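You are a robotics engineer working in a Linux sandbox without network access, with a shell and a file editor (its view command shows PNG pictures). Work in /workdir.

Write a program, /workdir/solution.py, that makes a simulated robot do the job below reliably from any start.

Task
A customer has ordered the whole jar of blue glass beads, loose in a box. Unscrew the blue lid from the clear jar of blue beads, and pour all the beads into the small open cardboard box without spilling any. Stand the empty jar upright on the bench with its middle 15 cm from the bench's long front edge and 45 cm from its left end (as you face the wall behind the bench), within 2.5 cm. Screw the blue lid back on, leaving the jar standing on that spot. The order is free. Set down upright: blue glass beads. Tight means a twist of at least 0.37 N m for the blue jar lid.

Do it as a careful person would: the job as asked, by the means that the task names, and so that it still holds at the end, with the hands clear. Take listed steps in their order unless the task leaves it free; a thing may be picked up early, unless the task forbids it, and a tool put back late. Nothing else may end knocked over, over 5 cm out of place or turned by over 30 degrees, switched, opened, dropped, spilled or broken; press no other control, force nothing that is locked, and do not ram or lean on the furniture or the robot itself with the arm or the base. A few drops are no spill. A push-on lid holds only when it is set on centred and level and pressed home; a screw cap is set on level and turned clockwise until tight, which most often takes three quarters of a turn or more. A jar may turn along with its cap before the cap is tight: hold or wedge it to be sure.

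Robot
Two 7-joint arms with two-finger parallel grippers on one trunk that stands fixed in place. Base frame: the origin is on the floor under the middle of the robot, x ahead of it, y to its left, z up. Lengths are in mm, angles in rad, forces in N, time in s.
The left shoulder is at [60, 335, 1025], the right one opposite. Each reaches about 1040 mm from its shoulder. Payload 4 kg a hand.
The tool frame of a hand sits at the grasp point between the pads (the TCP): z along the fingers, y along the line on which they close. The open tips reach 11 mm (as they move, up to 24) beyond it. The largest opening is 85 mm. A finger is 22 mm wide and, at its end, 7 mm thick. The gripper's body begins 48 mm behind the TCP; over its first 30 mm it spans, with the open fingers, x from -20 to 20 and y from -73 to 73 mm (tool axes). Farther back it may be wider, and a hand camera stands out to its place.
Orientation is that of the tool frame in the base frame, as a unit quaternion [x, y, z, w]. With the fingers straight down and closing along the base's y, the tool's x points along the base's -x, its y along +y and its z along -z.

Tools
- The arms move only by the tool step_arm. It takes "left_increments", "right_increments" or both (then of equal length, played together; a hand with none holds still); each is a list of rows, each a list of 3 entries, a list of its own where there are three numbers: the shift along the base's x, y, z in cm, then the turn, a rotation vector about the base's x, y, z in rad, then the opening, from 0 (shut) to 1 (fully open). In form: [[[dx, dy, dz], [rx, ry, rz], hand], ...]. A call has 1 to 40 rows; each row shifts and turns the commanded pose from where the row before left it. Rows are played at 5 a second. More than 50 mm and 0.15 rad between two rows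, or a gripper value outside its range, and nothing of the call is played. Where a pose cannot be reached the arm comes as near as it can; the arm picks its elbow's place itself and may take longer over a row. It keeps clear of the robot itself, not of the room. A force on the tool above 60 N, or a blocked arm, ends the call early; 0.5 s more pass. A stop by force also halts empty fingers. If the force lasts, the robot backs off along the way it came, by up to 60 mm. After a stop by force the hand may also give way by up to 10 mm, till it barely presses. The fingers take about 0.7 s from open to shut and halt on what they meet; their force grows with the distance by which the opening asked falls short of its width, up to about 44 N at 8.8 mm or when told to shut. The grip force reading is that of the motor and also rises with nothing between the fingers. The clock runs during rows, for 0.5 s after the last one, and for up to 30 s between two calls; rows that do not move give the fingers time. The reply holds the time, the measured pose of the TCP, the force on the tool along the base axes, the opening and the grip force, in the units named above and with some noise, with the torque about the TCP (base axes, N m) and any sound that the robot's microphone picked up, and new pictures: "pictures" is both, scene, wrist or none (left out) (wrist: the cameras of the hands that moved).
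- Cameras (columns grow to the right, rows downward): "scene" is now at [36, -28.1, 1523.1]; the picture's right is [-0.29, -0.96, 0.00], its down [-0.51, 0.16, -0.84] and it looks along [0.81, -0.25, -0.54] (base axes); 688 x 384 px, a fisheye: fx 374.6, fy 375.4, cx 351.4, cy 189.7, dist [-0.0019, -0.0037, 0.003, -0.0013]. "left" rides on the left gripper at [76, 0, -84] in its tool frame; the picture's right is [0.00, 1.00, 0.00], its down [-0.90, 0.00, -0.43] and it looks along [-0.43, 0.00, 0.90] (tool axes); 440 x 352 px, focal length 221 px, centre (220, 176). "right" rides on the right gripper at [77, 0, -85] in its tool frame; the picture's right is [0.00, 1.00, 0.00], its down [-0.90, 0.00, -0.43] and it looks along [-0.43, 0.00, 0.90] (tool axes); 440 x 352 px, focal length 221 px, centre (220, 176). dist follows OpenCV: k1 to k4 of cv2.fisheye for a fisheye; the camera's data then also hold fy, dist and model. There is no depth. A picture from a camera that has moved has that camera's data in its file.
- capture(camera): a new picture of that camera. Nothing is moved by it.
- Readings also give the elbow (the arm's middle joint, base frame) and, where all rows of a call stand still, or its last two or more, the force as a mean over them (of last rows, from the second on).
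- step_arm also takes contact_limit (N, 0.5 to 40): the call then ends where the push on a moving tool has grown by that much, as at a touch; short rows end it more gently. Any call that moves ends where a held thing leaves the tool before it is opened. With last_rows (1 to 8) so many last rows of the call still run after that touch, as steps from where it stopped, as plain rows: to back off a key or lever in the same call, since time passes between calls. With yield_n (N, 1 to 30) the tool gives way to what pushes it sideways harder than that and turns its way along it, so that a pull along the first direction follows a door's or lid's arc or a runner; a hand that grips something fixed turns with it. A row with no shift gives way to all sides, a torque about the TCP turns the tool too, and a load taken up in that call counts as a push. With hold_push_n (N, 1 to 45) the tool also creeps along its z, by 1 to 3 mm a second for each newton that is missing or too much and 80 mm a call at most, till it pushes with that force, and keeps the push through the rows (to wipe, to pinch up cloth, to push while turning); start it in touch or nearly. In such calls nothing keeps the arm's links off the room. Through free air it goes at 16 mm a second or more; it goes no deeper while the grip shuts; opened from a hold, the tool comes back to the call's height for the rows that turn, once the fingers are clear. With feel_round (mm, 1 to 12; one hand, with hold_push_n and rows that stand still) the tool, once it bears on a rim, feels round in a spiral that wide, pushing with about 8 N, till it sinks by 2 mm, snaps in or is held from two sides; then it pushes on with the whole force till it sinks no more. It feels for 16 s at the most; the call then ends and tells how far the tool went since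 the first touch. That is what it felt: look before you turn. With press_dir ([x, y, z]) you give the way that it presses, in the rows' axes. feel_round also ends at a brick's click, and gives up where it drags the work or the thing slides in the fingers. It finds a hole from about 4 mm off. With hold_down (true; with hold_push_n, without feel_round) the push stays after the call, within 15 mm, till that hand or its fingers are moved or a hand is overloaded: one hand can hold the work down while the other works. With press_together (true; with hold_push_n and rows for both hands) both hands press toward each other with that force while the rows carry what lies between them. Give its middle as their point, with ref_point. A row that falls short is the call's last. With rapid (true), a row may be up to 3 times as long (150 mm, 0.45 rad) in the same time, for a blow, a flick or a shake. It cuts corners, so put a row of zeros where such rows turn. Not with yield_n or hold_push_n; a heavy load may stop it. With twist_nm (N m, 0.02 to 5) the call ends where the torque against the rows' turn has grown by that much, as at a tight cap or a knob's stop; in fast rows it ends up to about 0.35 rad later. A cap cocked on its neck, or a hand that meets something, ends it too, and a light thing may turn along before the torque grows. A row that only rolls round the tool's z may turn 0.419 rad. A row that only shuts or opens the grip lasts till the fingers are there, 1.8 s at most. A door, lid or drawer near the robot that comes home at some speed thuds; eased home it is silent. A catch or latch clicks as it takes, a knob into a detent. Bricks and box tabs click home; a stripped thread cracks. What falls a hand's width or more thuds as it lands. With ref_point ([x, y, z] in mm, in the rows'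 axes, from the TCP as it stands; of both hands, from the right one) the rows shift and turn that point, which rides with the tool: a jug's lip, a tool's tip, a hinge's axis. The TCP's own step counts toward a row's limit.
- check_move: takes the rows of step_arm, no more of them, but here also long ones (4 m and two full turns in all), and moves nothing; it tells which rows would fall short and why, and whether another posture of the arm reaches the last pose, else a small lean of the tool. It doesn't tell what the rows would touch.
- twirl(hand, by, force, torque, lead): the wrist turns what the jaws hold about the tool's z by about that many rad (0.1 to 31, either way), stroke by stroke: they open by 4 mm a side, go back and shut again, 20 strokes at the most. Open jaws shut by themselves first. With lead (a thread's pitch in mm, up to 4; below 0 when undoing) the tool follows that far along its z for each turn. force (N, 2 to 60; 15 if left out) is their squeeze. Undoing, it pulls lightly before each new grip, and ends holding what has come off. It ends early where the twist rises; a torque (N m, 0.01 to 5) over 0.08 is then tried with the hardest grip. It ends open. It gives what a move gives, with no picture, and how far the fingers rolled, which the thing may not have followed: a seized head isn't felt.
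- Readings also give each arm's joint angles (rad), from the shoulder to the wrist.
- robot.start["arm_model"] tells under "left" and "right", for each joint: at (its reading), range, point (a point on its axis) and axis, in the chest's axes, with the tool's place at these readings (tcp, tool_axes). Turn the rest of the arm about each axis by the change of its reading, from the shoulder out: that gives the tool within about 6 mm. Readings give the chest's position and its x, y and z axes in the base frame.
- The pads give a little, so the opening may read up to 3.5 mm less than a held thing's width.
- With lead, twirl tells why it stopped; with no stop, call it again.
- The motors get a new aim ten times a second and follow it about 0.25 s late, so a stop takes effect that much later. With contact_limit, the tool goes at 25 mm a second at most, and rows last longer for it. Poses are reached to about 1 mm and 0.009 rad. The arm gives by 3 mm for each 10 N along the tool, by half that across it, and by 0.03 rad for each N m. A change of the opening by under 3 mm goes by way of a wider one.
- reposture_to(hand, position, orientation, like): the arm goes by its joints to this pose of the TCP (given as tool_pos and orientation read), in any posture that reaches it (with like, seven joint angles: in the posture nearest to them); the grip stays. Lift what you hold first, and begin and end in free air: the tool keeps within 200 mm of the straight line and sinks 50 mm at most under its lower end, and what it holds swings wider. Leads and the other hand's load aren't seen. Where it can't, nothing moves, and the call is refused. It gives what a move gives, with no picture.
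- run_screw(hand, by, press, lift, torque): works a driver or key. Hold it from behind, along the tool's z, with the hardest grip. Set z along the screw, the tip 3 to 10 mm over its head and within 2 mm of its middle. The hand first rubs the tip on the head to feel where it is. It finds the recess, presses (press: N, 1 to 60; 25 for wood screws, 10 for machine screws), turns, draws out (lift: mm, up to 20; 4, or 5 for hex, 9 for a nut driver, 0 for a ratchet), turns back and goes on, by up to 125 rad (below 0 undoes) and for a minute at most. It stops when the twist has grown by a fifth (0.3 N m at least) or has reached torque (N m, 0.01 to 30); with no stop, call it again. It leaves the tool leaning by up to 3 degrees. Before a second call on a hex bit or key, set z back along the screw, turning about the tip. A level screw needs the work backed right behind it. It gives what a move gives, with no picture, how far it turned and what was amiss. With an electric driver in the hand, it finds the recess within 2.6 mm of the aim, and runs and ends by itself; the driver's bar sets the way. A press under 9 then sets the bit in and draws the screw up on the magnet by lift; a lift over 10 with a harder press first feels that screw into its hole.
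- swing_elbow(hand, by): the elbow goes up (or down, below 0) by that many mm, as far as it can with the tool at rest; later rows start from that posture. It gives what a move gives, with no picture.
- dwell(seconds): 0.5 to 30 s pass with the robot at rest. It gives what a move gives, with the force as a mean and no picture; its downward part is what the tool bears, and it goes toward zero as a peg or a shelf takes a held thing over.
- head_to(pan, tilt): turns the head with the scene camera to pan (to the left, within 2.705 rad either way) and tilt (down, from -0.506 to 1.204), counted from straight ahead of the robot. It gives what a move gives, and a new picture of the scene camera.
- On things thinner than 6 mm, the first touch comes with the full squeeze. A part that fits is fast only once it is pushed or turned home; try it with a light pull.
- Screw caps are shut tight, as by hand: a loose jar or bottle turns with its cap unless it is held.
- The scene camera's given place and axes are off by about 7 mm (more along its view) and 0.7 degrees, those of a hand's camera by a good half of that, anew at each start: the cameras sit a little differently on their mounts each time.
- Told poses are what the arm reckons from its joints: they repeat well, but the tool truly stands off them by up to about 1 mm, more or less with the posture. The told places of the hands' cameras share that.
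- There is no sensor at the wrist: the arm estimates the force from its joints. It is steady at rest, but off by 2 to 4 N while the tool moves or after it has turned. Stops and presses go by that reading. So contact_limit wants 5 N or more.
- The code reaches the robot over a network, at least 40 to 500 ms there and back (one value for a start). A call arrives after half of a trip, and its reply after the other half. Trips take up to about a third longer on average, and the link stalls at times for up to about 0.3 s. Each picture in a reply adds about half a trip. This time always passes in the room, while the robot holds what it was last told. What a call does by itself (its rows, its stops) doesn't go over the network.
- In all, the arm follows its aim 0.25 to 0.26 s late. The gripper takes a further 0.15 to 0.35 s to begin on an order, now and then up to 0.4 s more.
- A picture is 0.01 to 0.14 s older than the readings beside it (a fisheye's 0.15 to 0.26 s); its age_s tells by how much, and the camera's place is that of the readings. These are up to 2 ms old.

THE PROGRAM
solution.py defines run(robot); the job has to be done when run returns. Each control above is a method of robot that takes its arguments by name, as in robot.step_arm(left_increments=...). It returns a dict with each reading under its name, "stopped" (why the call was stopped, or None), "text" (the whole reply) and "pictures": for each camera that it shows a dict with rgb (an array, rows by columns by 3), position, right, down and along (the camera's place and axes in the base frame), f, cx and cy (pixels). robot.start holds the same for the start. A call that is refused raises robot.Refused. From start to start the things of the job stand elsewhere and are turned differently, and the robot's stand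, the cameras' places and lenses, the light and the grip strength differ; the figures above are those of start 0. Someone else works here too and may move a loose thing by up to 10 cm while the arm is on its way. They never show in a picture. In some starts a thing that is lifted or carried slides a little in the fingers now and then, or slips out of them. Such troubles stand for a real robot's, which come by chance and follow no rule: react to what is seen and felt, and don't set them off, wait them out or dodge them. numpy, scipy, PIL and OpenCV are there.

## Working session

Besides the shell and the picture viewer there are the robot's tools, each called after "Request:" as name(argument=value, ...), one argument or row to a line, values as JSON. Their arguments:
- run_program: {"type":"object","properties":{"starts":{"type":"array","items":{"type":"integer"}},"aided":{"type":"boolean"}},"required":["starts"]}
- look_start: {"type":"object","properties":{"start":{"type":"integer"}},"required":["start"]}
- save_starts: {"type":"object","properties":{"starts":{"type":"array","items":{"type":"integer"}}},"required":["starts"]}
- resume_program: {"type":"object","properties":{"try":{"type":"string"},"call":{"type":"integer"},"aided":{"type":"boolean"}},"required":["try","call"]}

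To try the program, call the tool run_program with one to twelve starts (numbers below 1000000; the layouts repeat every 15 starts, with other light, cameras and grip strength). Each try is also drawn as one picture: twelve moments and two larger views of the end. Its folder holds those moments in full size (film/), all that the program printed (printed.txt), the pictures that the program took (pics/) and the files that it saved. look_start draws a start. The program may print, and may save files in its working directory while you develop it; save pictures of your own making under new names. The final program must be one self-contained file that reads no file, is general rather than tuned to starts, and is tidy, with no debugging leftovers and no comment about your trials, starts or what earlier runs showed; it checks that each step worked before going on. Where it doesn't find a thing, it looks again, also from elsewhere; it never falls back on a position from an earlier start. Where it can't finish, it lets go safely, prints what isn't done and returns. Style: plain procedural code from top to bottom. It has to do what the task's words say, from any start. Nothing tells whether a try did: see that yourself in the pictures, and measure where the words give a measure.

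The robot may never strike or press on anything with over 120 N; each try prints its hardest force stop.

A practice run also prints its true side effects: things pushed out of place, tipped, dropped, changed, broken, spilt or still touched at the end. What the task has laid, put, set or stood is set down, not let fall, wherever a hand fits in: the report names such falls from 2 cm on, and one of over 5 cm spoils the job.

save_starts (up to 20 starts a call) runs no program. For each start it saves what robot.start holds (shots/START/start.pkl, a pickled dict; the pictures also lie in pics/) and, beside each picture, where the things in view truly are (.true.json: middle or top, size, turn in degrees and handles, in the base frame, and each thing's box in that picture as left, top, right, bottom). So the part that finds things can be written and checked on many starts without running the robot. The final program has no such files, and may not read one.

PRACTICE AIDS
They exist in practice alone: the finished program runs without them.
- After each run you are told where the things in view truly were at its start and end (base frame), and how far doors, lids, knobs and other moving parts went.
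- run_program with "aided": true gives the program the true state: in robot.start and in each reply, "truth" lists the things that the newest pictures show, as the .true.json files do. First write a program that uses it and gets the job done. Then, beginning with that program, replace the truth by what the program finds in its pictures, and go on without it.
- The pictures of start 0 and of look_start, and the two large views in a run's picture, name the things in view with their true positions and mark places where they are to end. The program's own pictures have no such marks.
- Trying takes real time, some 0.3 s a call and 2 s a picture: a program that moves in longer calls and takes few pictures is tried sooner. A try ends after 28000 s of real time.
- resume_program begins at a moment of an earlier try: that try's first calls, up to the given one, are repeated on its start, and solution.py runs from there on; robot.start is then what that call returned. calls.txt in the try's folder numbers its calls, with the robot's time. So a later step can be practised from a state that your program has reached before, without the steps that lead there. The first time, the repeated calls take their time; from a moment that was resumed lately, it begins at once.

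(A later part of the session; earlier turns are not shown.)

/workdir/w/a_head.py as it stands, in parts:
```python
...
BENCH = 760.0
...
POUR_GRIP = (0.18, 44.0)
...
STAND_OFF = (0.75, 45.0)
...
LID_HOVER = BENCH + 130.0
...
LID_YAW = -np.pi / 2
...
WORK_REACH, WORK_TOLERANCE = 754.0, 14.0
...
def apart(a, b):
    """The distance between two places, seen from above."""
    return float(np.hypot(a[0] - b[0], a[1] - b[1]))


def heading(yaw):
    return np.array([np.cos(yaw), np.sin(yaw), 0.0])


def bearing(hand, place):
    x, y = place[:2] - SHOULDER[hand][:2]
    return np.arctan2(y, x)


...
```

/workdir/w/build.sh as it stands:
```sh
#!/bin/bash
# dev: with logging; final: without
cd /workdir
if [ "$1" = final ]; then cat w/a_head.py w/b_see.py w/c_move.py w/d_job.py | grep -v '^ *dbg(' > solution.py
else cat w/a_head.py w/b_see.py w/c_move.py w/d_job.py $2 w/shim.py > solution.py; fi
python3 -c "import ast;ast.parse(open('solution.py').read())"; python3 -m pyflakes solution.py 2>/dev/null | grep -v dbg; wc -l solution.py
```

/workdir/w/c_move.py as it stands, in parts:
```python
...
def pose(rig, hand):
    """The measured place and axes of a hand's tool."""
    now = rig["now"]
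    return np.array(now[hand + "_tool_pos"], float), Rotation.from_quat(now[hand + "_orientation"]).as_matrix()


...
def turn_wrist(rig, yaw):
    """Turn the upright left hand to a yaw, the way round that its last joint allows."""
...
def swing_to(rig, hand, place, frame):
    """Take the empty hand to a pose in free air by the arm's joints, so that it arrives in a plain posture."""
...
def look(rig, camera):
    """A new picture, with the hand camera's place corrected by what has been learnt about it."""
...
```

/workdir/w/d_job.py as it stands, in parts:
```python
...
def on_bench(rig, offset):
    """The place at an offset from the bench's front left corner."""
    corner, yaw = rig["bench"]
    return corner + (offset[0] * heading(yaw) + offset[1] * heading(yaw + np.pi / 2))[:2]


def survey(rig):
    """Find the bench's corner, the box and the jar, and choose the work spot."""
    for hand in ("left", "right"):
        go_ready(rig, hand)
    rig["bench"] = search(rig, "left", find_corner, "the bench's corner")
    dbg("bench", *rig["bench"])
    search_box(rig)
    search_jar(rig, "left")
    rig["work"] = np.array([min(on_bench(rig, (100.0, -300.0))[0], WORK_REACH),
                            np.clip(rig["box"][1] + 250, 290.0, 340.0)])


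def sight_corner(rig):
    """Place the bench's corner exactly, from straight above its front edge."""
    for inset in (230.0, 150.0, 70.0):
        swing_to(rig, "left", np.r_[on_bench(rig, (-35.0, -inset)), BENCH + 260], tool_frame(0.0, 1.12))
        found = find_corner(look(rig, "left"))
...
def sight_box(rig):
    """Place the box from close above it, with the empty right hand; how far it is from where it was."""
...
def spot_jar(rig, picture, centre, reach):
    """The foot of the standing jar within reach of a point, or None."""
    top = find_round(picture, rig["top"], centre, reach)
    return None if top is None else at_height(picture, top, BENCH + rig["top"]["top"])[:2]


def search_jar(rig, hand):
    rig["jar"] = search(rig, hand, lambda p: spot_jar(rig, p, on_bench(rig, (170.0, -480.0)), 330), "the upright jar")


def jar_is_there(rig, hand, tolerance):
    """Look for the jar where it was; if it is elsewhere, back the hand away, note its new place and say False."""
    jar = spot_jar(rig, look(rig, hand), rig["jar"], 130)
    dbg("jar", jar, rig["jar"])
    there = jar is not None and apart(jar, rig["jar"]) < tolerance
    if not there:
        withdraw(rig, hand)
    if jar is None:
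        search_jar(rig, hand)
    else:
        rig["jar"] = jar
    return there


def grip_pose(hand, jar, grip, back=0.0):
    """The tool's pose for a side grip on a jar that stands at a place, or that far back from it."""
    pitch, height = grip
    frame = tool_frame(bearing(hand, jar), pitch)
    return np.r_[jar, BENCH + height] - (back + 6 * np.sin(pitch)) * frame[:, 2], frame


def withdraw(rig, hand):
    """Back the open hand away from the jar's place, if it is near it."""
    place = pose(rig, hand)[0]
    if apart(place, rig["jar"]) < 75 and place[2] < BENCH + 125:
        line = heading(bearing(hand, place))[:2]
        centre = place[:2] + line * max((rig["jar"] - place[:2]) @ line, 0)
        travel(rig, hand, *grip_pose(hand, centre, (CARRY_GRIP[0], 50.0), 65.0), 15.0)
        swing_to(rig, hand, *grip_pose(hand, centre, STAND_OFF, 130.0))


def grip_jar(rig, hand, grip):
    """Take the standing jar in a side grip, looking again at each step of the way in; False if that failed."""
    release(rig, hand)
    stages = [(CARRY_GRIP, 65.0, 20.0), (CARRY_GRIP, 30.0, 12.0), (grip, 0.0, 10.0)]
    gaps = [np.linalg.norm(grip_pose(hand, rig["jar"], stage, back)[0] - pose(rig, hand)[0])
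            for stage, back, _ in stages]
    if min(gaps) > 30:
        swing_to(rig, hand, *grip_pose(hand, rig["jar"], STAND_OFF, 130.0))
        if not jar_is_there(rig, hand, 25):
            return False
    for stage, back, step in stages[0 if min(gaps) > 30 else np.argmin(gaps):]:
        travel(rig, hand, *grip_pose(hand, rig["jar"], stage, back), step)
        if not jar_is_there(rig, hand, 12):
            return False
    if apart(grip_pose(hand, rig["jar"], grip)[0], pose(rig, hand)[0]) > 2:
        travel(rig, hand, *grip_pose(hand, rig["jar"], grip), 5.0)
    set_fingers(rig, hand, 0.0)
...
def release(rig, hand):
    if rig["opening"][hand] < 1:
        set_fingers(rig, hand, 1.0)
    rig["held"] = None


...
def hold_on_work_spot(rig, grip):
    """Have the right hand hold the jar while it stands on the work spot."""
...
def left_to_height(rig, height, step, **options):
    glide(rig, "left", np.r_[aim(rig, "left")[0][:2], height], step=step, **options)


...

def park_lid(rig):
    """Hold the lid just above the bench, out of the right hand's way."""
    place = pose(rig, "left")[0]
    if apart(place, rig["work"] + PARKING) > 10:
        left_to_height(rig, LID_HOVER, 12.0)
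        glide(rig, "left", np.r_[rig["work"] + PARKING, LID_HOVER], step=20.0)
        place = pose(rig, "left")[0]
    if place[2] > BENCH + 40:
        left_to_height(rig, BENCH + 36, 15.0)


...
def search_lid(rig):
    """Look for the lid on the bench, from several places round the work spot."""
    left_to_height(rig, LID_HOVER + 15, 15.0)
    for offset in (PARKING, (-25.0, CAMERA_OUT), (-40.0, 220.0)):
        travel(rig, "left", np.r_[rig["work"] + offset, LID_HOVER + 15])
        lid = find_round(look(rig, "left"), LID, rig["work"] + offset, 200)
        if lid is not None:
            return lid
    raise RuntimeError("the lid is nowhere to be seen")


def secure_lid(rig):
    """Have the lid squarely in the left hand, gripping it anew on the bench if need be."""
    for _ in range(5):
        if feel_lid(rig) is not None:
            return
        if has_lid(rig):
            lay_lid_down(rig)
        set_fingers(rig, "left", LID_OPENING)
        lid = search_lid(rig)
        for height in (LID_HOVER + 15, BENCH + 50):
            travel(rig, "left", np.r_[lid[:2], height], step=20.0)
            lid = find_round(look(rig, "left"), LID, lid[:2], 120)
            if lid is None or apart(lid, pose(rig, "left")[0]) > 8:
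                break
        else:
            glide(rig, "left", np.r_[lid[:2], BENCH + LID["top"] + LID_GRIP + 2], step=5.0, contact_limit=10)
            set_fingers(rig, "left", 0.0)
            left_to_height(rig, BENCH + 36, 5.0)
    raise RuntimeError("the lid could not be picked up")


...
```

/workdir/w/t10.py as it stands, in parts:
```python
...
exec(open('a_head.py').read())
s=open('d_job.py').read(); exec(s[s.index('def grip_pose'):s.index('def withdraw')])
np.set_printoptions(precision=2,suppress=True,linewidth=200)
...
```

```bash
cd /workdir/w; python3 - <<'E'
def sub(f,a,b):
    s=open(f).read(); assert s.count(a)==1,(f,a,s.count(a)); open(f,'w').write(s.replace(a,b))
sub('d_job.py','''    search_jar(rig, "left")
    rig["work"] = np.array([min(on_bench(rig, (100.0, -300.0))[0], WORK_REACH),
                            np.clip(rig["box"][1] + 250, 290.0, 340.0)])
''','''    search_jar(rig, "left")
    choose_work_spot(rig)


def choose_work_spot(rig):
    """A spot near the front edge that both hands reach, well to the left of the box."""
    rig["work"] = np.array([min(on_bench(rig, (100.0, -300.0))[0], WORK_REACH),
                            np.clip(rig["box"][1] + 250, 290.0, 340.0)])
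''')
sub('d_job.py','''    """Find the bench's corner, the box and the jar, and choose the work spot."""''','''    """Find the bench's corner, the box and the jar."""''')
sub('d_job.py','''        park_lid(rig)
        release(rig, "right")
        trusted = rig["pours"] > 0
        if not trusted:
            withdraw(rig, "right")
            trusted = sight_box(rig) < 6 and doubted
        hold_on_work_spot(rig, POUR_GRIP)
''','''        park_lid(rig)
        release(rig, "right")
        trusted = rig["pours"] > 0
        if not trusted:
            withdraw(rig, "right")
            trusted = sight_box(rig) < 6 and doubted
            choose_work_spot(rig)
            park_lid(rig)
        hold_on_work_spot(rig, POUR_GRIP)
''')
sub('d_job.py','''def jar_is_there(rig, hand, tolerance):''','''def search_jar_near(rig, hand):
    """Look for the jar from close above the bench round its last place, and then all over the bench."""
    for offset in ((0, 0), (0, -110), (-60, 70), (80, 0)):
        swing_to(rig, hand, *grip_pose(hand, rig["jar"] + offset, STAND_OFF, 130.0))
        jar = spot_jar(rig, look(rig, hand), rig["jar"] + offset, 130)
        if jar is not None:
            rig["jar"] = jar
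            return
    search_jar(rig, hand)


def jar_is_there(rig, hand, tolerance):''')
sub('d_job.py','''    if jar is None:
        search_jar(rig, hand)
    else:''','''    if jar is None:
        search_jar_near(rig, hand)
    else:''')
sub('d_job.py','''    """Back the open hand away from the jar's place, if it is near it."""
    place = pose(rig, hand)[0]
    if apart(place, rig["jar"]) < 75 and place[2] < BENCH + 125:
        line = heading(bearing(hand, place))[:2]
        centre = place[:2] + line * max((rig["jar"] - place[:2]) @ line, 0)
''','''    """Take the open hand back and up from a side grip, if it is down at the jar's height."""
    place = pose(rig, hand)[0]
    if place[2] < BENCH + 125:
        line = heading(bearing(hand, place))[:2]
        centre = place[:2] + line * np.clip((rig["jar"] - place[:2]) @ line, 0, 60)
''')
sub('d_job.py','''    if min(gaps) > 30:
        swing_to(''','''    if min(gaps) > 30:
        withdraw(rig, hand)
        swing_to(''')
sub('d_job.py','''        lid = search_lid(rig)
        for height in''','''        lid = search_lid(rig)
        x, y = lid[:2] - rig["jar"]
        turn_wrist(rig, np.clip(np.arctan2(y, x), -2.4, 2.4))
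        for height in''')
sub('d_job.py','''    """Have the lid squarely in the left hand, gripping it anew on the bench if need be."""''','''    """Have the lid squarely in the left hand; if need be grip it anew on the bench, facing away from the jar."""''')
sub('d_job.py','''    left_to_height(rig, LID_HOVER + 15, 15.0)
    for offset in''','''    left_to_height(rig, LID_HOVER + 15, 15.0)
    turn_wrist(rig, LID_YAW)
    for offset in''')
E
sed -n '/^def secure_lid/,/^def seat_lid/p;/^def watch_jar/,/^def undo_lid/p;/^def empty_jar/,/^# ---/p' d_job.py
```

```text
def watch_jar(rig):
    """Raise the left hand, put its camera straight over the jar and take a picture."""
    if pose(rig, "left")[0][2] < LID_HOVER - 3:
        left_to_height(rig, LID_HOVER, 12.0)
    glide(rig, "left", np.r_[rig["jar"] + [0, CAMERA_OUT], LID_HOVER], step=15.0)
    turn_wrist(rig, LID_YAW)
    return look(rig, "left")


def undo_lid(rig, top):
def secure_lid(rig):
    """Have the lid squarely in the left hand; if need be grip it anew on the bench, facing away from the jar."""
    for _ in range(5):
        if feel_lid(rig) is not None:
            return
        if has_lid(rig):
            lay_lid_down(rig)
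        set_fingers(rig, "left", LID_OPENING)
        lid = search_lid(rig)
        x, y = lid[:2] - rig["jar"]
        turn_wrist(rig, np.clip(np.arctan2(y, x), -2.4, 2.4))
        for height in (LID_HOVER + 15, BENCH + 50):
            travel(rig, "left", np.r_[lid[:2], height], step=20.0)
            lid = find_round(look(rig, "left"), LID, lid[:2], 120)
            if lid is None or apart(lid, pose(rig, "left")[0]) > 8:
                break
        else:
            glide(rig, "left", np.r_[lid[:2], BENCH + LID["top"] + LID_GRIP + 2], step=5.0, contact_limit=10)
            set_fingers(rig, "left", 0.0)
            left_to_height(rig, BENCH + 36, 5.0)
    raise RuntimeError("the lid could not be picked up")


def seat_lid(rig):
def empty_jar(rig):
    """Pour until the jar, back on the work spot, shows no bead."""
    doubted = False
    for _ in range(6):
        park_lid(rig)
        release(rig, "right")
        trusted = rig["pours"] > 0
        if not trusted:
            withdraw(rig, "right")
            trusted = sight_box(rig) < 6 and doubted
            choose_work_spot(rig)
            park_lid(rig)
        hold_on_work_spot(rig, POUR_GRIP)
        doubted = not pour(rig, trusted)
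        if rig["pours"]:
            hold_on_work_spot(rig, LEVEL_GRIP)
            secure_lid(rig)
            picture = watch_jar(rig)
            ring = find_round(picture, RING, rig["jar"], 20)
            if ring is not None and not beads_seen(picture, ring):
                return
    raise RuntimeError("beads are left in the jar")


# ----------------------------------------------------------------------------------------------------- the job
```

```bash
cd /workdir; w/build.sh dev
```

```text
1018 solution.py
```

Request:
run_program(
  starts=[75,76,77,78,79,80,85,88,89,83],
  aided=true,
)

```text
start 75: the program ran to its end; ended at 364 s after 163 calls; force stops 0; side effects: none; picture: runs/016_start75/film.png
truly, at the start (base frame, mm): blue bead jar middle [899.0, 114.0, 806.0], turned 11.0 degrees; gift box middle [802.0, -73.0, 775.0], turned 0.0 degrees; bench front strip top [830.0, -350.0, 760.0], turned -90.0 degrees
truly, at the end (base frame, mm): blue bead jar middle [848.0, 149.0, 806.0], turned 17.0 degrees; gift box middle [802.0, -73.0, 775.0], turned 0.0 degrees; bench front strip top [830.0, -350.0, 760.0], turned -90.0 degrees; blue jar lid middle [848.0, 149.0, 849.0], turned -79.0 degrees
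truly, parts that move: spinner bowl turns from 0 (shut) to 360 (open) degrees: -0 at the start, -0 to -0 on the way, -0 at the end; findings box lid turns from 0 (shut) to 150 (open) degrees: 150 at the start, 150 to 150 on the way, 150 at the end; cleaner start button slides from 0 (shut) to 2 (open) mm: -0 at the start, -0 to -0 on the way, -0 at the end; cleaner lid turns from 0 (shut) to 105 (open) degrees: -0 at the start, -0 to -0 on the way, -0 at the end
Done: the jar is poured out into the box, closed and on its spot.

start 76: the program ran to its end; ended at 343 s after 173 calls; force stops 0; side effects: none; picture: runs/016_start76/film.png
truly, at the start (base frame, mm): blue bead jar middle [710.0, 76.0, 806.0], turned 7.0 degrees; gift box middle [793.0, -90.0, 775.0], turned -122.0 degrees; bench front strip top [780.0, -350.0, 760.0], turned -90.0 degrees; blue jar lid middle [710.0, 76.0, 849.0], turned 7.0 degrees
truly, at the end (base frame, mm): blue bead jar middle [804.0, 147.0, 806.0], turned 16.0 degrees; gift box middle [793.0, -90.0, 775.0], turned -122.0 degrees; bench front strip top [780.0, -350.0, 760.0], turned -90.0 degrees; blue jar lid middle [804.0, 147.0, 849.0], turned -80.0 degrees
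truly, parts that move: spinner bowl turns from 0 (shut) to 360 (open) degrees: -0 at the start, -0 to -0 on the way, -0 at the end; findings box lid turns from 0 (shut) to 150 (open) degrees: 150 at the start, 150 to 150 on the way, 150 at the end; cleaner start button slides from 0 (shut) to 2 (open) mm: -0 at the start, -0 to -0 on the way, -0 at the end; cleaner lid turns from 0 (shut) to 105 (open) degrees: -0 at the start, -0 to -0 on the way, -0 at the end
Done: the jar is poured out into the box, closed and on its spot.

start 77: the program ran to its end; ended at 429 s after 222 calls; force stops 0; side effects: none; picture: runs/016_start77/film.png
truly, at the start (base frame, mm): blue bead jar middle [796.0, 72.0, 806.0], turned -74.0 degrees; gift box middle [674.0, -153.0, 775.0], turned 108.0 degrees; bench front strip top [730.0, -400.0, 760.0], turned -90.0 degrees
truly, at the end (base frame, mm): blue bead jar middle [747.0, 100.0, 806.0], turned -88.0 degrees; gift box middle [674.0, -153.0, 775.0], turned 108.0 degrees; bench front strip top [730.0, -400.0, 760.0], turned -90.0 degrees; blue jar lid middle [747.0, 100.0, 849.0], turned -3.0 degrees
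truly, parts that move: spinner bowl turns from 0 (shut) to 360 (open) degrees: -0 at the start, -0 to -0 on the way, -0 at the end; cleaner start button slides from 0 (shut) to 2 (open) mm: -0 at the start, -0 to -0 on the way, -0 at the end; findings box lid turns from 0 (shut) to 150 (open) degrees: 150 at the start, 150 to 150 on the way, 150 at the end; cleaner lid turns from 0 (shut) to 105 (open) degrees: -0 at the start, -0 to -0 on the way, -0 at the end
Done: the jar is poured out into the box, closed and on its spot.

start 78: the program ran to its end; ended at 398 s after 174 calls; force stops 0; side effects: none; picture: runs/016_start78/film.png
truly, at the start (base frame, mm): blue bead jar middle [767.0, 12.0, 806.0], turned -12.0 degrees; gift box middle [787.0, -217.0, 775.0], turned -121.0 degrees; bench front strip top [730.0, -400.0, 760.0], turned -90.0 degrees
truly, at the end (base frame, mm): blue bead jar middle [748.0, 96.0, 806.0], turned -18.0 degrees; gift box middle [787.0, -217.0, 775.0], turned -121.0 degrees; bench front strip top [730.0, -400.0, 760.0], turned -90.0 degrees; blue jar lid middle [748.0, 96.0, 849.0], turned -98.0 degrees
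truly, parts that move: spinner bowl turns from 0 (shut) to 360 (open) degrees: -0 at the start, -0 to -0 on the way, -0 at the end; findings box lid turns from 0 (shut) to 150 (open) degrees: 150 at the start, 150 to 150 on the way, 150 at the end; cleaner start button slides from 0 (shut) to 2 (open) mm: -0 at the start, -0 to -0 on the way, -0 at the end; cleaner lid turns from 0 (shut) to 105 (open) degrees: -0 at the start, -0 to -0 on the way, -0 at the end
Done: the jar is poured out into the box, closed and on its spot.

start 79: the program ran to its end; ended at 442 s after 214 calls; force stops 0; side effects: none; picture: runs/016_start79/film.png
truly, at the start (base frame, mm): blue bead jar middle [810.0, 190.0, 806.0], turned -150.0 degrees; gift box middle [780.0, 34.0, 775.0], turned -93.0 degrees; bench front strip top [830.0, -350.0, 760.0], turned -90.0 degrees
truly, at the end (base frame, mm): blue bead jar middle [758.0, 296.0, 806.0], turned -152.0 degrees; gift box middle [780.0, 34.0, 775.0], turned -93.0 degrees; blue jar lid middle [738.0, 458.0, 767.0], turned 41.0 degrees; measuring jug middle [1025.0, 480.0, 818.0], turned -110.0 degrees; grimy silver ring middle [1000.0, 150.0, 764.0], turned -90.0 degrees; grimy narrow bangle middle [1015.0, 230.0, 765.0], turned -90.0 degrees; ultrasonic cleaner middle [1162.0, 370.0, 821.0], turned -90.0 degrees; cleaner lid middle [1179.0, 370.0, 886.0], turned to -0.0 degrees (shut 0.0, open 105.0)
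truly, parts that move: spinner bowl turns from 0 (shut) to 360 (open) degrees: -0 at the start, -0 to -0 on the way, -0 at the end; cleaner start button slides from 0 (shut) to 2 (open) mm: -0 at the start, -0 to -0 on the way, -0 at the end; findings box lid turns from 0 (shut) to 150 (open) degrees: 150 at the start, 150 to 150 on the way, 150 at the end; cleaner lid turns from 0 (shut) to 105 (open) degrees: -0 at the start, -0 to -0 on the way, -0 at the end
Stopped: the lid did not go on tight. Not done: screw the lid back on; stand the jar on its spot.

start 80: the program ran to its end; ended at 352 s after 169 calls; force stops 0; side effects: none; picture: runs/016_start80/film.png
truly, at the start (base frame, mm): blue bead jar middle [825.0, 177.0, 806.0], turned -179.0 degrees; gift box middle [736.0, -253.0, 775.0], turned -160.0 degrees; bench front strip top [780.0, -300.0, 760.0], turned -90.0 degrees
truly, at the end (base frame, mm): blue bead jar middle [801.0, 198.0, 806.0], turned 171.0 degrees; gift box middle [736.0, -253.0, 775.0], turned -160.0 degrees; bench front strip top [780.0, -300.0, 760.0], turned -90.0 degrees; blue jar lid middle [801.0, 198.0, 849.0], turned 83.0 degrees
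truly, parts that move: spinner bowl turns from 0 (shut) to 360 (open) degrees: -0 at the start, -0 to -0 on the way, -0 at the end; cleaner start button slides from 0 (shut) to 2 (open) mm: -0 at the start, -0 to -0 on the way, -0 at the end; findings box lid turns from 0 (shut) to 150 (open) degrees: 150 at the start, 150 to 150 on the way, 150 at the end; cleaner lid turns from 0 (shut) to 105 (open) degrees: -0 at the start, -0 to -0 on the way, -0 at the end
Done: the jar is poured out into the box, closed and on its spot.

start 85: the program ran to its end; ended at 366 s after 164 calls; force stops 0; side effects: none; picture: runs/016_start85/film.png
truly, at the start (base frame, mm): blue bead jar middle [835.0, 53.0, 806.0], turned -49.0 degrees; gift box middle [789.0, -70.0, 775.0], turned 38.0 degrees; bench front strip top [830.0, -350.0, 760.0], turned -90.0 degrees
truly, at the end (base frame, mm): blue bead jar middle [849.0, 147.0, 806.0], turned -46.0 degrees; gift box middle [789.0, -70.0, 775.0], turned 38.0 degrees; bench front strip top [830.0, -350.0, 760.0], turned -90.0 degrees; blue jar lid middle [849.0, 147.0, 849.0], turned -136.0 degrees
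truly, parts that move: findings box lid turns from 0 (shut) to 150 (open) degrees: 150 at the start, 150 to 150 on the way, 150 at the end; spinner bowl turns from 0 (shut) to 360 (open) degrees: -0 at the start, -0 to -0 on the way, -0 at the end; cleaner start button slides from 0 (shut) to 2 (open) mm: -0 at the start, -0 to -0 on the way, -0 at the end; cleaner lid turns from 0 (shut) to 105 (open) degrees: -0 at the start, -0 to -0 on the way, -0 at the end
Done: the jar is poured out into the box, closed and on its spot.

start 88: the program ran to its end; ended at 414 s after 198 calls; force stops 0; side effects: none; picture: runs/016_start88/film.png
truly, at the start (base frame, mm): blue bead jar middle [703.0, 37.0, 806.0], turned 99.0 degrees; gift box middle [711.0, -395.0, 775.0], turned 139.0 degrees; bench front strip top [780.0, -350.0, 760.0], turned -90.0 degrees; blue jar lid middle [703.0, 37.0, 849.0], turned 99.0 degrees
truly, at the end (base frame, mm): blue bead jar middle [799.0, 149.0, 806.0], turned 105.0 degrees; gift box middle [711.0, -395.0, 775.0], turned 139.0 degrees; bench front strip top [780.0, -350.0, 760.0], turned -90.0 degrees; blue jar lid middle [799.0, 149.0, 849.0], turned 12.0 degrees
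truly, parts that move: findings box lid turns from 0 (shut) to 150 (open) degrees: 150 at the start, 150 to 150 on the way, 150 at the end; spinner bowl turns from 0 (shut) to 360 (open) degrees: -0 at the start, -0 to -0 on the way, -0 at the end; cleaner start button slides from 0 (shut) to 2 (open) mm: -0 at the start, -0 to -0 on the way, -0 at the end; cleaner lid turns from 0 (shut) to 105 (open) degrees: -0 at the start, -0 to -0 on the way, -0 at the end
Done: the jar is poured out into the box, closed and on its spot.

start 89: the program ran to its end; ended at 406 s after 169 calls; force stops 0; side effects: none; picture: runs/016_start89/film.png
truly, at the start (base frame, mm): blue bead jar middle [871.0, 45.0, 806.0], turned 40.0 degrees; gift box middle [789.0, -122.0, 775.0], turned 10.0 degrees; bench front strip top [830.0, -350.0, 760.0], turned -90.0 degrees
truly, at the end (base frame, mm): blue bead jar middle [855.0, 147.0, 806.0], turned 47.0 degrees; gift box middle [789.0, -122.0, 775.0], turned 10.0 degrees; bench front strip top [830.0, -350.0, 760.0], turned -90.0 degrees; blue jar lid middle [855.0, 147.0, 849.0], turned -42.0 degrees
truly, parts that move: findings box lid turns from 0 (shut) to 150 (open) degrees: 150 at the start, 150 to 150 on the way, 150 at the end; spinner bowl turns from 0 (shut) to 360 (open) degrees: -0 at the start, -0 to -0 on the way, -0 at the end; cleaner lid turns from 0 (shut) to 105 (open) degrees: -0 at the start, -0 to -0 on the way, -0 at the end; cleaner start button slides from 0 (shut) to 2 (open) mm: -0 at the start, -0 to -0 on the way, -0 at the end
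Done: the jar is poured out into the box, closed and on its spot.

start 83: the program ran to its end; ended at 367 s after 167 calls; force stops 0; side effects: none; picture: runs/016_start83/film.png
truly, at the start (base frame, mm): blue bead jar middle [734.0, 77.0, 806.0], turned 52.0 degrees; gift box middle [751.0, -148.0, 775.0], turned -163.0 degrees; bench front strip top [780.0, -350.0, 760.0], turned -90.0 degrees; blue jar lid middle [734.0, 77.0, 849.0], turned 52.0 degrees
truly, at the end (base frame, mm): blue bead jar middle [804.0, 148.0, 806.0], turned 48.0 degrees; gift box middle [751.0, -148.0, 775.0], turned -163.0 degrees; bench front strip top [780.0, -350.0, 760.0], turned -90.0 degrees; blue jar lid middle [804.0, 148.0, 849.0], turned -39.0 degrees
truly, parts that move: spinner bowl turns from 0 (shut) to 360 (open) degrees: -0 at the start, -0 to -0 on the way, -0 at the end; findings box lid turns from 0 (shut) to 150 (open) degrees: 150 at the start, 150 to 150 on the way, 150 at the end; cleaner start button slides from 0 (shut) to 2 (open) mm: -0 at the start, -0 to -0 on the way, -0 at the end; cleaner lid turns from 0 (shut) to 105 (open) degrees: -0 at the start, -0 to -0 on the way, -0 at the end
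Done: the jar is poured out into the box, closed and on its spot.
```

```bash
cd /workdir; ls; ls w; python3 w/summ.py 016
```

```text
pics
runs
shots
solution.py
start0
w
a.png
a_head.py
b_see.py
build.sh
c_move.py
consts.py
d_job.py
e1.py
e2.py
e3.py
e4.py
e5.py
geo.py
kin.py
lg.py
lib0.py
lt.py
m0.png
m1.png
mkset.py
mont.py
p1.py
p2.py
per.py
rnd.py
set.pkl
shim.py
summ.py
t0.py
t1.py
t10.py
t11.py
t12.py
t2.py
t3.py
t4.py
t5.py
t6.py
t7.py
t8.py
t9.py
t_box.py
v1.py
v2.py
x_inject.py
x_tight.py
start75 #17Gl cal #52Gr #59tw-7.5 box #82Gr #113Gr b0 seat3.02 #126tw4.57 #148Gl
start76 #17Gl cal #52Gr #59tw-7.5 box #82Gr #122Gr b0 seat1.96 #135tw4.74 #158Gl
start77 #17Gl cal #53Gr #60tw-7.6 box #83Gr box #105Gr #117Gr #153Gr #156STOP( stopped in row 5 (left h) #162search b0 seat3.25 #185tw4.81 #207Gl
start78 #17Gl cal #54Gr #61tw-7.6 box #84Gr #124Gr b0 seat3.27 #137tw4.73 #159Gl
start79 #17Gl cal #50Gr #57tw-7.5 box #80Gr #111Gr b0 seat7.56 seat7.06 #133Gr seat7.67 seat7.07 #151Gr seat7.51 seat6.51 #168Gr seat7.5 seat6.8 #185Gr seat7.29 seat6.59 #202Gr
start80 #17Gl cal #52Gr #59tw-7.5 box #82Gr #121Gr b0 seat3.3 #134tw4.74 #156Gl
start83 #17Gl cal #52Gr #59tw-7.5 box #82Gr #117Gr b0 seat1.41 #130tw4.74 #152Gl
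start85 #17Gl cal #52Gr #59tw-7.5 box #83Gr #114Gr b0 seat2.29 #127tw4.74 #149Gl
start88 #17Gl cal #52Gr #59tw-7.5 box #82Gr box #102Gr #146Gr b0 seat2.03 #161tw4.74 #183Gl
start89 #17Gl cal #54Gr #61tw-7.5 box #84Gr #119Gr b0 seat1.91 #132tw4.57 #154Gl
```

```bash
cd /workdir; cat w/a_head.py w/b_see.py
```

```text
"""Empty the jar of blue beads into the cardboard box, close it again and stand it on its spot.

Lengths are in mm and angles in rad, in the robot's base frame. The left hand fetches the jar to a work spot that
both arms reach, works the lid and finally takes the jar to its spot; the right hand holds the jar and pours.
"""
import cv2
import numpy as np
from scipy.optimize import minimize
from scipy.spatial.transform import Rotation

UP = np.array([0.0, 0.0, 1.0])
BENCH = 760.0
SPOT_FROM_CORNER = np.array([150.0, -450.0])
BOX_HALF, BOX_HEIGHT = 46.5, 30.0
JAR_RADIUS, JAR_HEIGHT, NECK_RADIUS = 28.0, 93.0, 20.0

# The round blue parts: the lid on the jar, the ring that stays on the neck, and the lid alone.
CAP = {"radius": 23.25, "depth": 20.0, "hole": 0.0, "top": 96.4}
RING = {"radius": 23.4, "depth": 2.0, "hole": 20.6, "top": 79.0}
LID = {"radius": 23.25, "depth": 15.0, "hole": 0.0, "top": 15.0}

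# Side grips on the jar: the tool's pitch and its height above the jar's foot.
CARRY_GRIP = (0.52, 45.0)
POUR_GRIP = (0.18, 44.0)
LEVEL_GRIP = (0.0, 56.5)
STAND_OFF = (0.75, 45.0)
BOX_MARGIN = {"left": 150.0, "right": 330.0}

LID_GRIP = 7.0
LID_OPENING = 0.8
LID_HOVER = BENCH + 130.0
LID_TWIST = 0.7
LID_YAW = -np.pi / 2
THREAD_PITCH = 3.0
CAMERA_OUT = 76.0
PARKING = (-15.0, 160.0)

# Outer points of a gripper that holds the jar, in its tool frame.
HAND_POINTS = np.array([(x, side * y, z) for side in (-1, 1) for x, y, z in (
    (11, 36, 20), (-11, 36, 20), (14, 50, -25), (-14, 50, -25), (20, 70, -50), (-20, 70, -50),
    (53, 40, -78), (-53, 40, -78), (95, 18, -70))], float)

SHOULDER = {"left": np.array([60.0, 335.0, 1025.0]), "right": np.array([60.0, -335.0, 1025.0])}
UPPER_ARM, FOREARM, WRIST_TO_TOOL = 421.0, 314.0, 310.0
READY = {"left": np.array([500.0, 300.0, 1060.0]), "right": np.array([500.0, -130.0, 1060.0])}
READY_PITCH = 0.8
WORK_REACH, WORK_TOLERANCE = 754.0, 14.0


# ---------------------------------------------------------------------------------------------------- geometry

def unit(vector):
    return vector / np.linalg.norm(vector, axis=-1, keepdims=True)


def apart(a, b):
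    """The distance between two places, seen from above."""
    return float(np.hypot(a[0] - b[0], a[1] - b[1]))


def heading(yaw):
    return np.array([np.cos(yaw), np.sin(yaw), 0.0])


def bearing(hand, place):
    x, y = place[:2] - SHOULDER[hand][:2]
    return np.arctan2(y, x)


def plain_posture(hand, place, frame):
    """Joint angles near a pose with the elbow on top and the wrist unwound, far from the joints' limits."""
    wrist = place - WRIST_TO_TOOL * frame[:, 2]
    span = min(np.linalg.norm(wrist - SHOULDER[hand]), UPPER_ARM + FOREARM - 1)
    elbow = np.arccos((span ** 2 - UPPER_ARM ** 2 - FOREARM ** 2) / (2 * UPPER_ARM * FOREARM))
    shoulder = (np.arctan2(apart(wrist, SHOULDER[hand]), wrist[2] - SHOULDER[hand][2])
                - np.arctan2(FOREARM * np.sin(elbow), UPPER_ARM + FOREARM * np.cos(elbow)))
    bend = np.arctan2(np.hypot(*frame[:2, 2]), frame[2, 2]) - shoulder - elbow
    swing = bearing(hand, wrist) * (1 if hand == "right" else -1)
    return np.array([swing, shoulder, 0.0, elbow, 0.0, bend, 0.0])


def tool_frame(yaw, pitch, roll=0.0):
    """Tool axes with the fingers pointing along yaw and down by pitch; without roll the camera is on top."""
    z = np.cos(pitch) * heading(yaw) - np.sin(pitch) * UP
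    y = heading(yaw - np.pi / 2)
    return np.c_[np.cross(y, z), y, z] @ Rotation.from_rotvec([0, 0, roll]).as_matrix()


def camera_axes(picture):
    return np.array([picture["right"], picture["down"], picture["along"]], float)


def project(picture, points):
    """Pixels of points in the base frame; NaN for those behind the camera."""
    p = (np.asarray(points, float) - picture["position"]) @ camera_axes(picture).T
    flat = p[..., :2] / np.where(p[..., 2:] > 5, p[..., 2:], np.nan)
    if picture.get("model") == "fisheye":
        r = np.maximum(np.linalg.norm(flat, axis=-1, keepdims=True), 1e-9)
        a = np.arctan(r)
        flat = flat * a * (1 + sum(k * a ** (2 * i + 2) for i, k in enumerate(picture["dist"]))) / r
    return flat * [picture["f"], picture.get("fy", picture["f"])] + [picture["cx"] - 0.5, picture["cy"] - 0.5]


def sample(image, pixels):
    """Values of a float image at the pixels, NaN outside it."""
    grid = np.nan_to_num(pixels, nan=-9).astype(np.float32).reshape(-1, pixels.shape[-2], 2)
    parts = [cv2.remap(image, grid[i:i + 30000], None, cv2.INTER_LINEAR, borderValue=(np.nan,) * 4)
             for i in range(0, len(grid), 30000)]
    return np.concatenate(parts).reshape(pixels.shape[:-1] + image.shape[2:])


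def level_grid(centre, height, yaw, xs, ys):
    """Points on a level plane around a centre; rows run along yaw and columns to the left of it."""
    return (np.r_[centre[:2], height] + xs[:, None, None] * heading(yaw)
            + ys[None, :, None] * heading(yaw + np.pi / 2))


# ---------------------------------------------------------------------------------------------------- pictures

def smooth(picture, sigma=0.7):
    return cv2.GaussianBlur(picture["rgb"].astype(np.float32), (0, 0), sigma)


def blueness(picture):
    """1 where the picture has the strong blue of the lid and the beads, 0 elsewhere."""
    r, g, b = smooth(picture).transpose(2, 0, 1)
    return np.clip(((b - np.maximum(r, g)) / (b + 20) - 0.08) / 0.2, 0, 1)


def blue_tint(picture):
    r, g, b = smooth(picture, 1.0).transpose(2, 0, 1)
    return b - 0.3 * r - 0.7 * g


def own_hand(picture, holding=False):
    """The part of a hand camera's picture that its fingers, and a held jar, may cover."""
    mask = np.zeros(picture["rgb"].shape[:2], np.uint8)
    if picture.get("model") != "fisheye":
        finger = np.array([[0, 275], [80, 255], [112, 205], [160, 205], [160, 352], [0, 352]])
        cv2.fillPoly(mask, [finger, [440, 0] + finger * [-1, 1]], 1)
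        if holding:
            cv2.fillPoly(mask, [np.array([[0, 275], [85, 240], [140, 190], [150, 105], [290, 105], [300, 190],
                                          [355, 240], [440, 275], [440, 352], [0, 352]])], 1)
    return mask > 0


def run_mean(values, shape, anchor, least):
    """Mean of the known values in a window at each cell; 0 where too few are known."""
    known = np.isfinite(values).astype(np.float32)
    total, count = (cv2.boxFilter(v, -1, shape[::-1], anchor=anchor[::-1], normalize=False,
                                  borderType=cv2.BORDER_CONSTANT) for v in (np.nan_to_num(values), known))
    return np.where(count >= least, total / np.maximum(count, 1), 0)


def find_corner(picture):
    """The bench's front left corner and the yaw of its ends, from where its warm wood stops; or None."""
    r, g, b = smooth(picture).transpose(2, 0, 1)
    warm = np.where(own_hand(picture), np.nan, np.clip((r - b) / (r + 10), 0.1, 0.7)).astype(np.float32)
    xs, ys = np.arange(-150, 450, 2.0), np.arange(-500, 600, 2.0)
    best, found = 0.0, None
    for yaw in np.radians(np.arange(-8, 8.1, 0.5)):
        grid = level_grid(picture["position"], BENCH, yaw, xs, ys)
        view = sample(warm, project(picture, grid))
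        front, sharp_front = (run_mean(np.roll(view, -n, 0) - np.roll(view, n, 0), (1, 190), (0, 189), 40)
                              for n in (3, 1))
        end, sharp_end = (run_mean(np.roll(view, n, 1) - np.roll(view, -n, 1), (90, 1), (0, 0), 30)
                          for n in (3, 1))
        score = np.minimum(front, end) + 0.25 * (front + end + sharp_front + sharp_end)
        cell = np.unravel_index(np.argmax(score), score.shape)
        if score[cell] > best and min(front[cell], end[cell]) > 0.07:
            best, found = score[cell], (grid[cell][:2], yaw)
    return found


def match_box(picture, centre, reach, yaws, step, holding):
    """The best fit of the box's square rim near a point: its score, middle and yaw."""
    r, g, b = (smooth(picture, 0.6) + 8).transpose(2, 0, 1)
    brown = ((r > g) & (g > b) & (r > 1.25 * b)).astype(np.float32)
    layers = np.dstack([np.log(r + g + b), (r - b) / r, brown])
    layers[own_hand(picture, holding)] = np.nan
    half, length = int(round(BOX_HALF / step)), int(80 / step) // 2 * 2 + 1
    pixel = np.linalg.norm(np.r_[centre, BENCH + BOX_HEIGHT] - picture["position"]) / picture["f"]
    gap = int(round(max(3.5, 2.2 * pixel) / step))
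    cells = int(reach / step) + half + gap
    span = step * np.arange(-cells, cells + 1)
    inner = (slice(half + gap, -half - gap),) * 2
    best = (0.0, centre, 0.0)
    for yaw in yaws:
        grid = level_grid(centre, BENCH + BOX_HEIGHT, yaw, span, span)
        light, warm, card = sample(layers, project(picture, grid)).transpose(2, 0, 1)
        rim = 0.0
        for axis, shape in enumerate(((1, length), (length, 1))):
            before, after, tint, seen = (
                run_mean(values, shape, (shape[0] // 2, shape[1] // 2), 20 / step) for values in (
                    light - np.roll(light, gap, axis), light - np.roll(light, -gap, axis),
                    np.roll(warm, gap, axis) - np.roll(warm, -gap, axis), np.isfinite(light).astype(np.float32)))
            for sign, inside, outside in ((1, before, after), (-1, after, before)):
                edge = np.clip(inside, 0, 0.3) + 0.5 * np.clip(outside, -0.1, 0.3) + 0.5 * np.minimum(abs(tint), 0.12)
                rim = rim + np.roll(seen * np.sqrt(np.maximum(edge, 0)), -sign * half, axis) / 4
        level, square, share = (run_mean(values, (length - 4,) * 2, (length // 2 - 2,) * 2, 10)
                                for values in (warm, warm ** 2, card))
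        plain = np.clip(1.6 - np.sqrt(np.maximum(square - level ** 2, 0)) / 0.06, 0, 1)
        score = (rim * plain * share)[inner]
        cell = np.unravel_index(np.argmax(score), score.shape)
        if score[cell] > best[0]:
            best = (score[cell], grid[inner][cell][:2], yaw)
    return best


def find_box(picture, centre, reach, holding=False):
    """The middle of the empty box within reach of a point, or None."""
    _, middle, yaw = match_box(picture, centre, reach, np.radians(np.arange(0, 90, 4)), 2.0, holding)
    score, middle, _ = match_box(picture, middle, 6, yaw + np.radians(np.arange(-4, 5)), 0.775, holding)
    dbg("box", score, middle)
    return middle if score > (0.15 if holding else 0.38) else None


def contrast(picture, image, part, tops, axes, gap, rim=0.4):
    """By how much the image is higher inside the outline of a round part than outside, for each of its poses.

    The rim of its top counts with a share of its own, since a side in shadow shows little colour.
    """
    tops, axes = tops[:, None], np.reshape(axes, (-1, 1, 3))
    across = unit(np.cross(axes, picture["right"]))
    angles = np.linspace(0, 2 * np.pi, 40, endpoint=False)[:, None]
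    spokes = np.cos(angles) * across + np.sin(angles) * np.cross(axes, across)
    steps = []
    for radius, sign in ((part["radius"], 1), (part["hole"], -1)):
        if radius:
            upper, lower = (project(picture, tops - drop * axes + radius * spokes) for drop in (0, part["depth"]))
            out = unit(np.roll(upper, 1, 1) - np.roll(upper, -1, 1))[..., ::-1] * [1, -1]
            out *= sign * np.sign(np.sum(out * (upper - upper.mean(1, keepdims=True)), -1, keepdims=True))
            edge = np.where(np.sum((upper - lower) * out, -1, keepdims=True) > 0, upper, lower)
            steps.append(sum(share * np.nan_to_num(sample(image, line - gap * out) - sample(image, line + gap * out))
                             for line, share in ((edge, 1 - rim), (upper, rim))))
    return np.mean(steps, (0, 2))


def fit_round(picture, part, top, axis, shifts, leans=()):
    """Fit a round blue part that may shift and lean as far as the given vectors: its top's middle and its axis."""
    free = np.array([np.r_[v, 0, 0, 0] for v in shifts] + [np.r_[0, 0, 0, 30 * v] for v in leans])
    reach = np.linalg.norm(free, axis=1)

    def poses(amounts):
        moved = np.atleast_2d(amounts) / reach @ free
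        return top + moved[:, :3], unit(axis + moved[:, 3:] / 30)

    tint = blue_tint(picture)
    grid = np.stack(np.meshgrid(*(np.arange(-n, n + 1) * 1.5 for n in reach // 1.5)), -1).reshape(-1, len(reach))
    best = grid[np.argmax(contrast(picture, np.maximum(tint, 0), part, *poses(grid), 2.5))]
    for size in (1.5, 0.5):
        simplex = np.vstack([best, best + size * np.eye(len(best))])
        best = minimize(lambda x: -contrast(picture, tint, part, *poses(x), 1.2)[0], best, method="Nelder-Mead",
                        options={"initial_simplex": simplex, "xatol": 0.02, "fatol": 0.01}).x
    tops, axes = poses(best)
    dbg("fit", contrast(picture, blueness(picture), part, tops, axes, 2.5, rim=0)[0], tops[0], axes[0] * 57.3)
    if contrast(picture, blueness(picture), part, tops, axes, 2.5, rim=0)[0] < 0.55:
        return None, None
    return tops[0], axes[0]


def fit_held(picture, part, top, axis, shifts, lean):
    """Fit a round part between the fingers; it counts as leaning only where that fits clearly better."""
    straight, leaning = (fit_round(picture, part, top, axis, shifts, leans) for leans in ((), [lean]))
    if straight[0] is None or leaning[0] is None:
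        return leaning if straight[0] is None else straight
    scores = contrast(picture, blue_tint(picture), part, *map(np.array, zip(straight, leaning)), 1.2)
    return leaning if scores[1] > 1.12 * scores[0] and leaning[1] @ axis < np.cos(0.07) else straight


def find_round(picture, part, centre, reach):
    """The top's middle of a round blue part that stands on the bench within reach of a point, or None."""
    span = np.arange(-reach, reach + 1, 2.0)
    tops = level_grid(centre, BENCH + part["top"], 0.0, span, span).reshape(-1, 3)
    radius = (part["radius"] + part["hole"]) / 2
    probes = radius * np.array([heading(a) for a in np.arange(8) * np.pi / 4])
    strong = np.clip(blue_tint(picture), 0, 100)
    filled = np.nan_to_num(sample(strong, project(picture, tops[:, None] + probes))).mean(1)
    tops = tops[np.argsort(-filled)[:2500]]
    gap = 2.0 if part["hole"] else max(1.5, 3 * picture["f"] / np.linalg.norm(tops[0] - picture["position"]))
    top = tops[np.argmax(contrast(picture, strong, part, tops, UP, gap))]
    if picture.get("model") == "fisheye":
        return fit_round(picture, part, top, UP, 3 * np.eye(3)[:2])[0]
    right, down, _ = camera_axes(picture)
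    top, _ = fit_round(picture, part, top, UP, [5 * right, 5 * down, 21 * unit(top - picture["position"])])
    if top is None or abs(top[2] - BENCH - part["top"]) > 12 + 0.04 * np.linalg.norm(top - picture["position"]):
        return None
    return top


def at_height(picture, seen, height):
    """A seen point set to its known height; in a steep view along that view, where it is least certain."""
    way = np.array(picture["along"], float) if picture["along"][2] < -0.7 else UP
    return seen - way * (seen[2] - height) / way[2]


def beads_seen(picture, ring):
    """Whether beads lie in the jar, in a picture from straight above the ring on its neck."""
    rim = np.array([ring + (RING["hole"] - 3) * heading(a) for a in np.arange(24) * np.pi / 12])
    mouth = np.zeros(picture["rgb"].shape[:2], np.uint8)
    cv2.fillPoly(mouth, [np.round(project(picture, rim)).astype(np.int32)], 1)
    dbg("beads", np.sum(blueness(picture)[mouth > 0] > 0.3))
    return np.sum(blueness(picture)[mouth > 0] > 0.3) > 4
```

```bash
cd /workdir; cat w/c_move.py
```

```text
# ------------------------------------------------------------------------------------------------------- moves

def pose(rig, hand):
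    """The measured place and axes of a hand's tool."""
    now = rig["now"]
    return np.array(now[hand + "_tool_pos"], float), Rotation.from_quat(now[hand + "_orientation"]).as_matrix()


def width(rig, hand):
    return rig["now"][hand + "_grip_width"]


def aim(rig, hand):
    """The commanded pose of a hand; the measured one where a stop or a press has parted the two."""
    (place, frame), (wanted, axes) = pose(rig, hand), rig["aim"][hand]
    if np.linalg.norm(place - wanted) > 2.0 or Rotation.from_matrix(frame @ axes.T).magnitude() > 0.025:
        rig["aim"][hand] = (place, frame)
    return rig["aim"][hand]


def follow(rig, hand, poses, step=20.0, rest=1, **options):
    """Go straight from pose to pose, by so many mm a row at most; the reason why the arm stopped early, or None."""
    rows = []
    for place, frame in poses:
        last_place, last_frame = rig["aim"][hand] if rows else aim(rig, hand)
        shift, turn = place - last_place, Rotation.from_matrix(frame @ last_frame.T).as_rotvec()
        count = int(max(np.linalg.norm(shift) / step, np.linalg.norm(turn) / 0.11)) + 1
        rows += [[(shift / count / 10).tolist(), (turn / count).tolist(), rig["opening"][hand]]] * count
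        rig["aim"][hand] = (place, frame)
    rows += [[[0, 0, 0], [0, 0, 0], rig["opening"][hand]]] * rest
    for first in range(0, len(rows), 40):
        rig["now"] = rig["robot"].step_arm(**{hand + "_increments": rows[first:first + 40]}, **options)
        if rig["now"]["stopped"]:
            break
    return rig["now"]["stopped"]


def glide(rig, hand, place, frame=None, step=20.0, **options):
    return follow(rig, hand, [(place, aim(rig, hand)[1] if frame is None else frame)], step, **options)


def travel(rig, hand, place, frame=None, step=25.0):
    """Go to a pose through free air, and make sure that the hand got there."""
    for _ in range(3):
        stopped = glide(rig, hand, place, frame, step)
        if stopped and "force" in stopped:
            break
        if np.linalg.norm(pose(rig, hand)[0] - place) < 4.0:
            return
    raise RuntimeError(f"the {hand} hand did not get to {np.round(place)} ({stopped or 'out of reach'})")


def set_fingers(rig, hand, opening):
    rig["opening"][hand] = opening
    follow(rig, hand, [], rest=3)


def turn_wrist(rig, yaw):
    """Turn the upright left hand to a yaw, the way round that its last joint allows."""
    place, frame = aim(rig, "left")
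    now = np.arctan2(frame[1, 0], frame[0, 0])
    now += 2 * np.pi * round((-rig["now"]["left_joint angles"][6] - now) / (2 * np.pi))
    if abs(yaw - now) > 0.005:
        yaws = np.linspace(now, yaw, int(abs(yaw - now)) + 2)[1:]
        follow(rig, "left", [(place, tool_frame(a, np.pi / 2)) for a in yaws])


def swing_to(rig, hand, place, frame):
    """Take the empty hand to a pose in free air by the arm's joints, so that it arrives in a plain posture."""
    try:
        rig["now"] = rig["robot"].reposture_to(
            hand=hand, position=place.tolist(), orientation=Rotation.from_matrix(frame).as_quat().tolist(),
            like=plain_posture(hand, place, frame).tolist())
        rig["aim"][hand] = (place, frame)
    except rig["robot"].Refused:
        dbg("REFUSED", hand, place)
        travel(rig, hand, place, frame)


def go_ready(rig, hand, aside=0.0):
    swing_to(rig, hand, READY[hand] + [0, aside, 0], tool_frame(0.0, READY_PITCH))


def look(rig, camera):
    """A new picture, with the hand camera's place corrected by what has been learnt about it."""
    picture = dict(rig["robot"].capture(camera=camera)["pictures"][camera])
    picture["position"] = np.array(picture["position"], float)
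    if camera in rig["trim"]:
        picture["position"] += pose(rig, camera)[1] @ rig["trim"][camera]
    return picture


def trim_camera(rig, hand, seen, true):
    rig["trim"][hand] = rig["trim"][hand] + (true - seen) @ pose(rig, hand)[1]
    dbg("trim", hand, rig["trim"][hand])


def search(rig, hand, finder, name):
    """Look for a thing with a hand's camera from several places above the bench, and at last with the head's."""
    for aside in (0.0, -160.0, 130.0):
        go_ready(rig, hand, aside)
        found = finder(look(rig, hand))
        if found is not None:
            return found
    go_ready(rig, hand)
    for pan in (0.1, -0.3, 0.4):
        rig["now"] = rig["robot"].head_to(pan=pan, tilt=0.75)
        found = finder(look(rig, "scene"))
        if found is not None:
            return found
    raise RuntimeError(f"{name} is nowhere to be seen")
```

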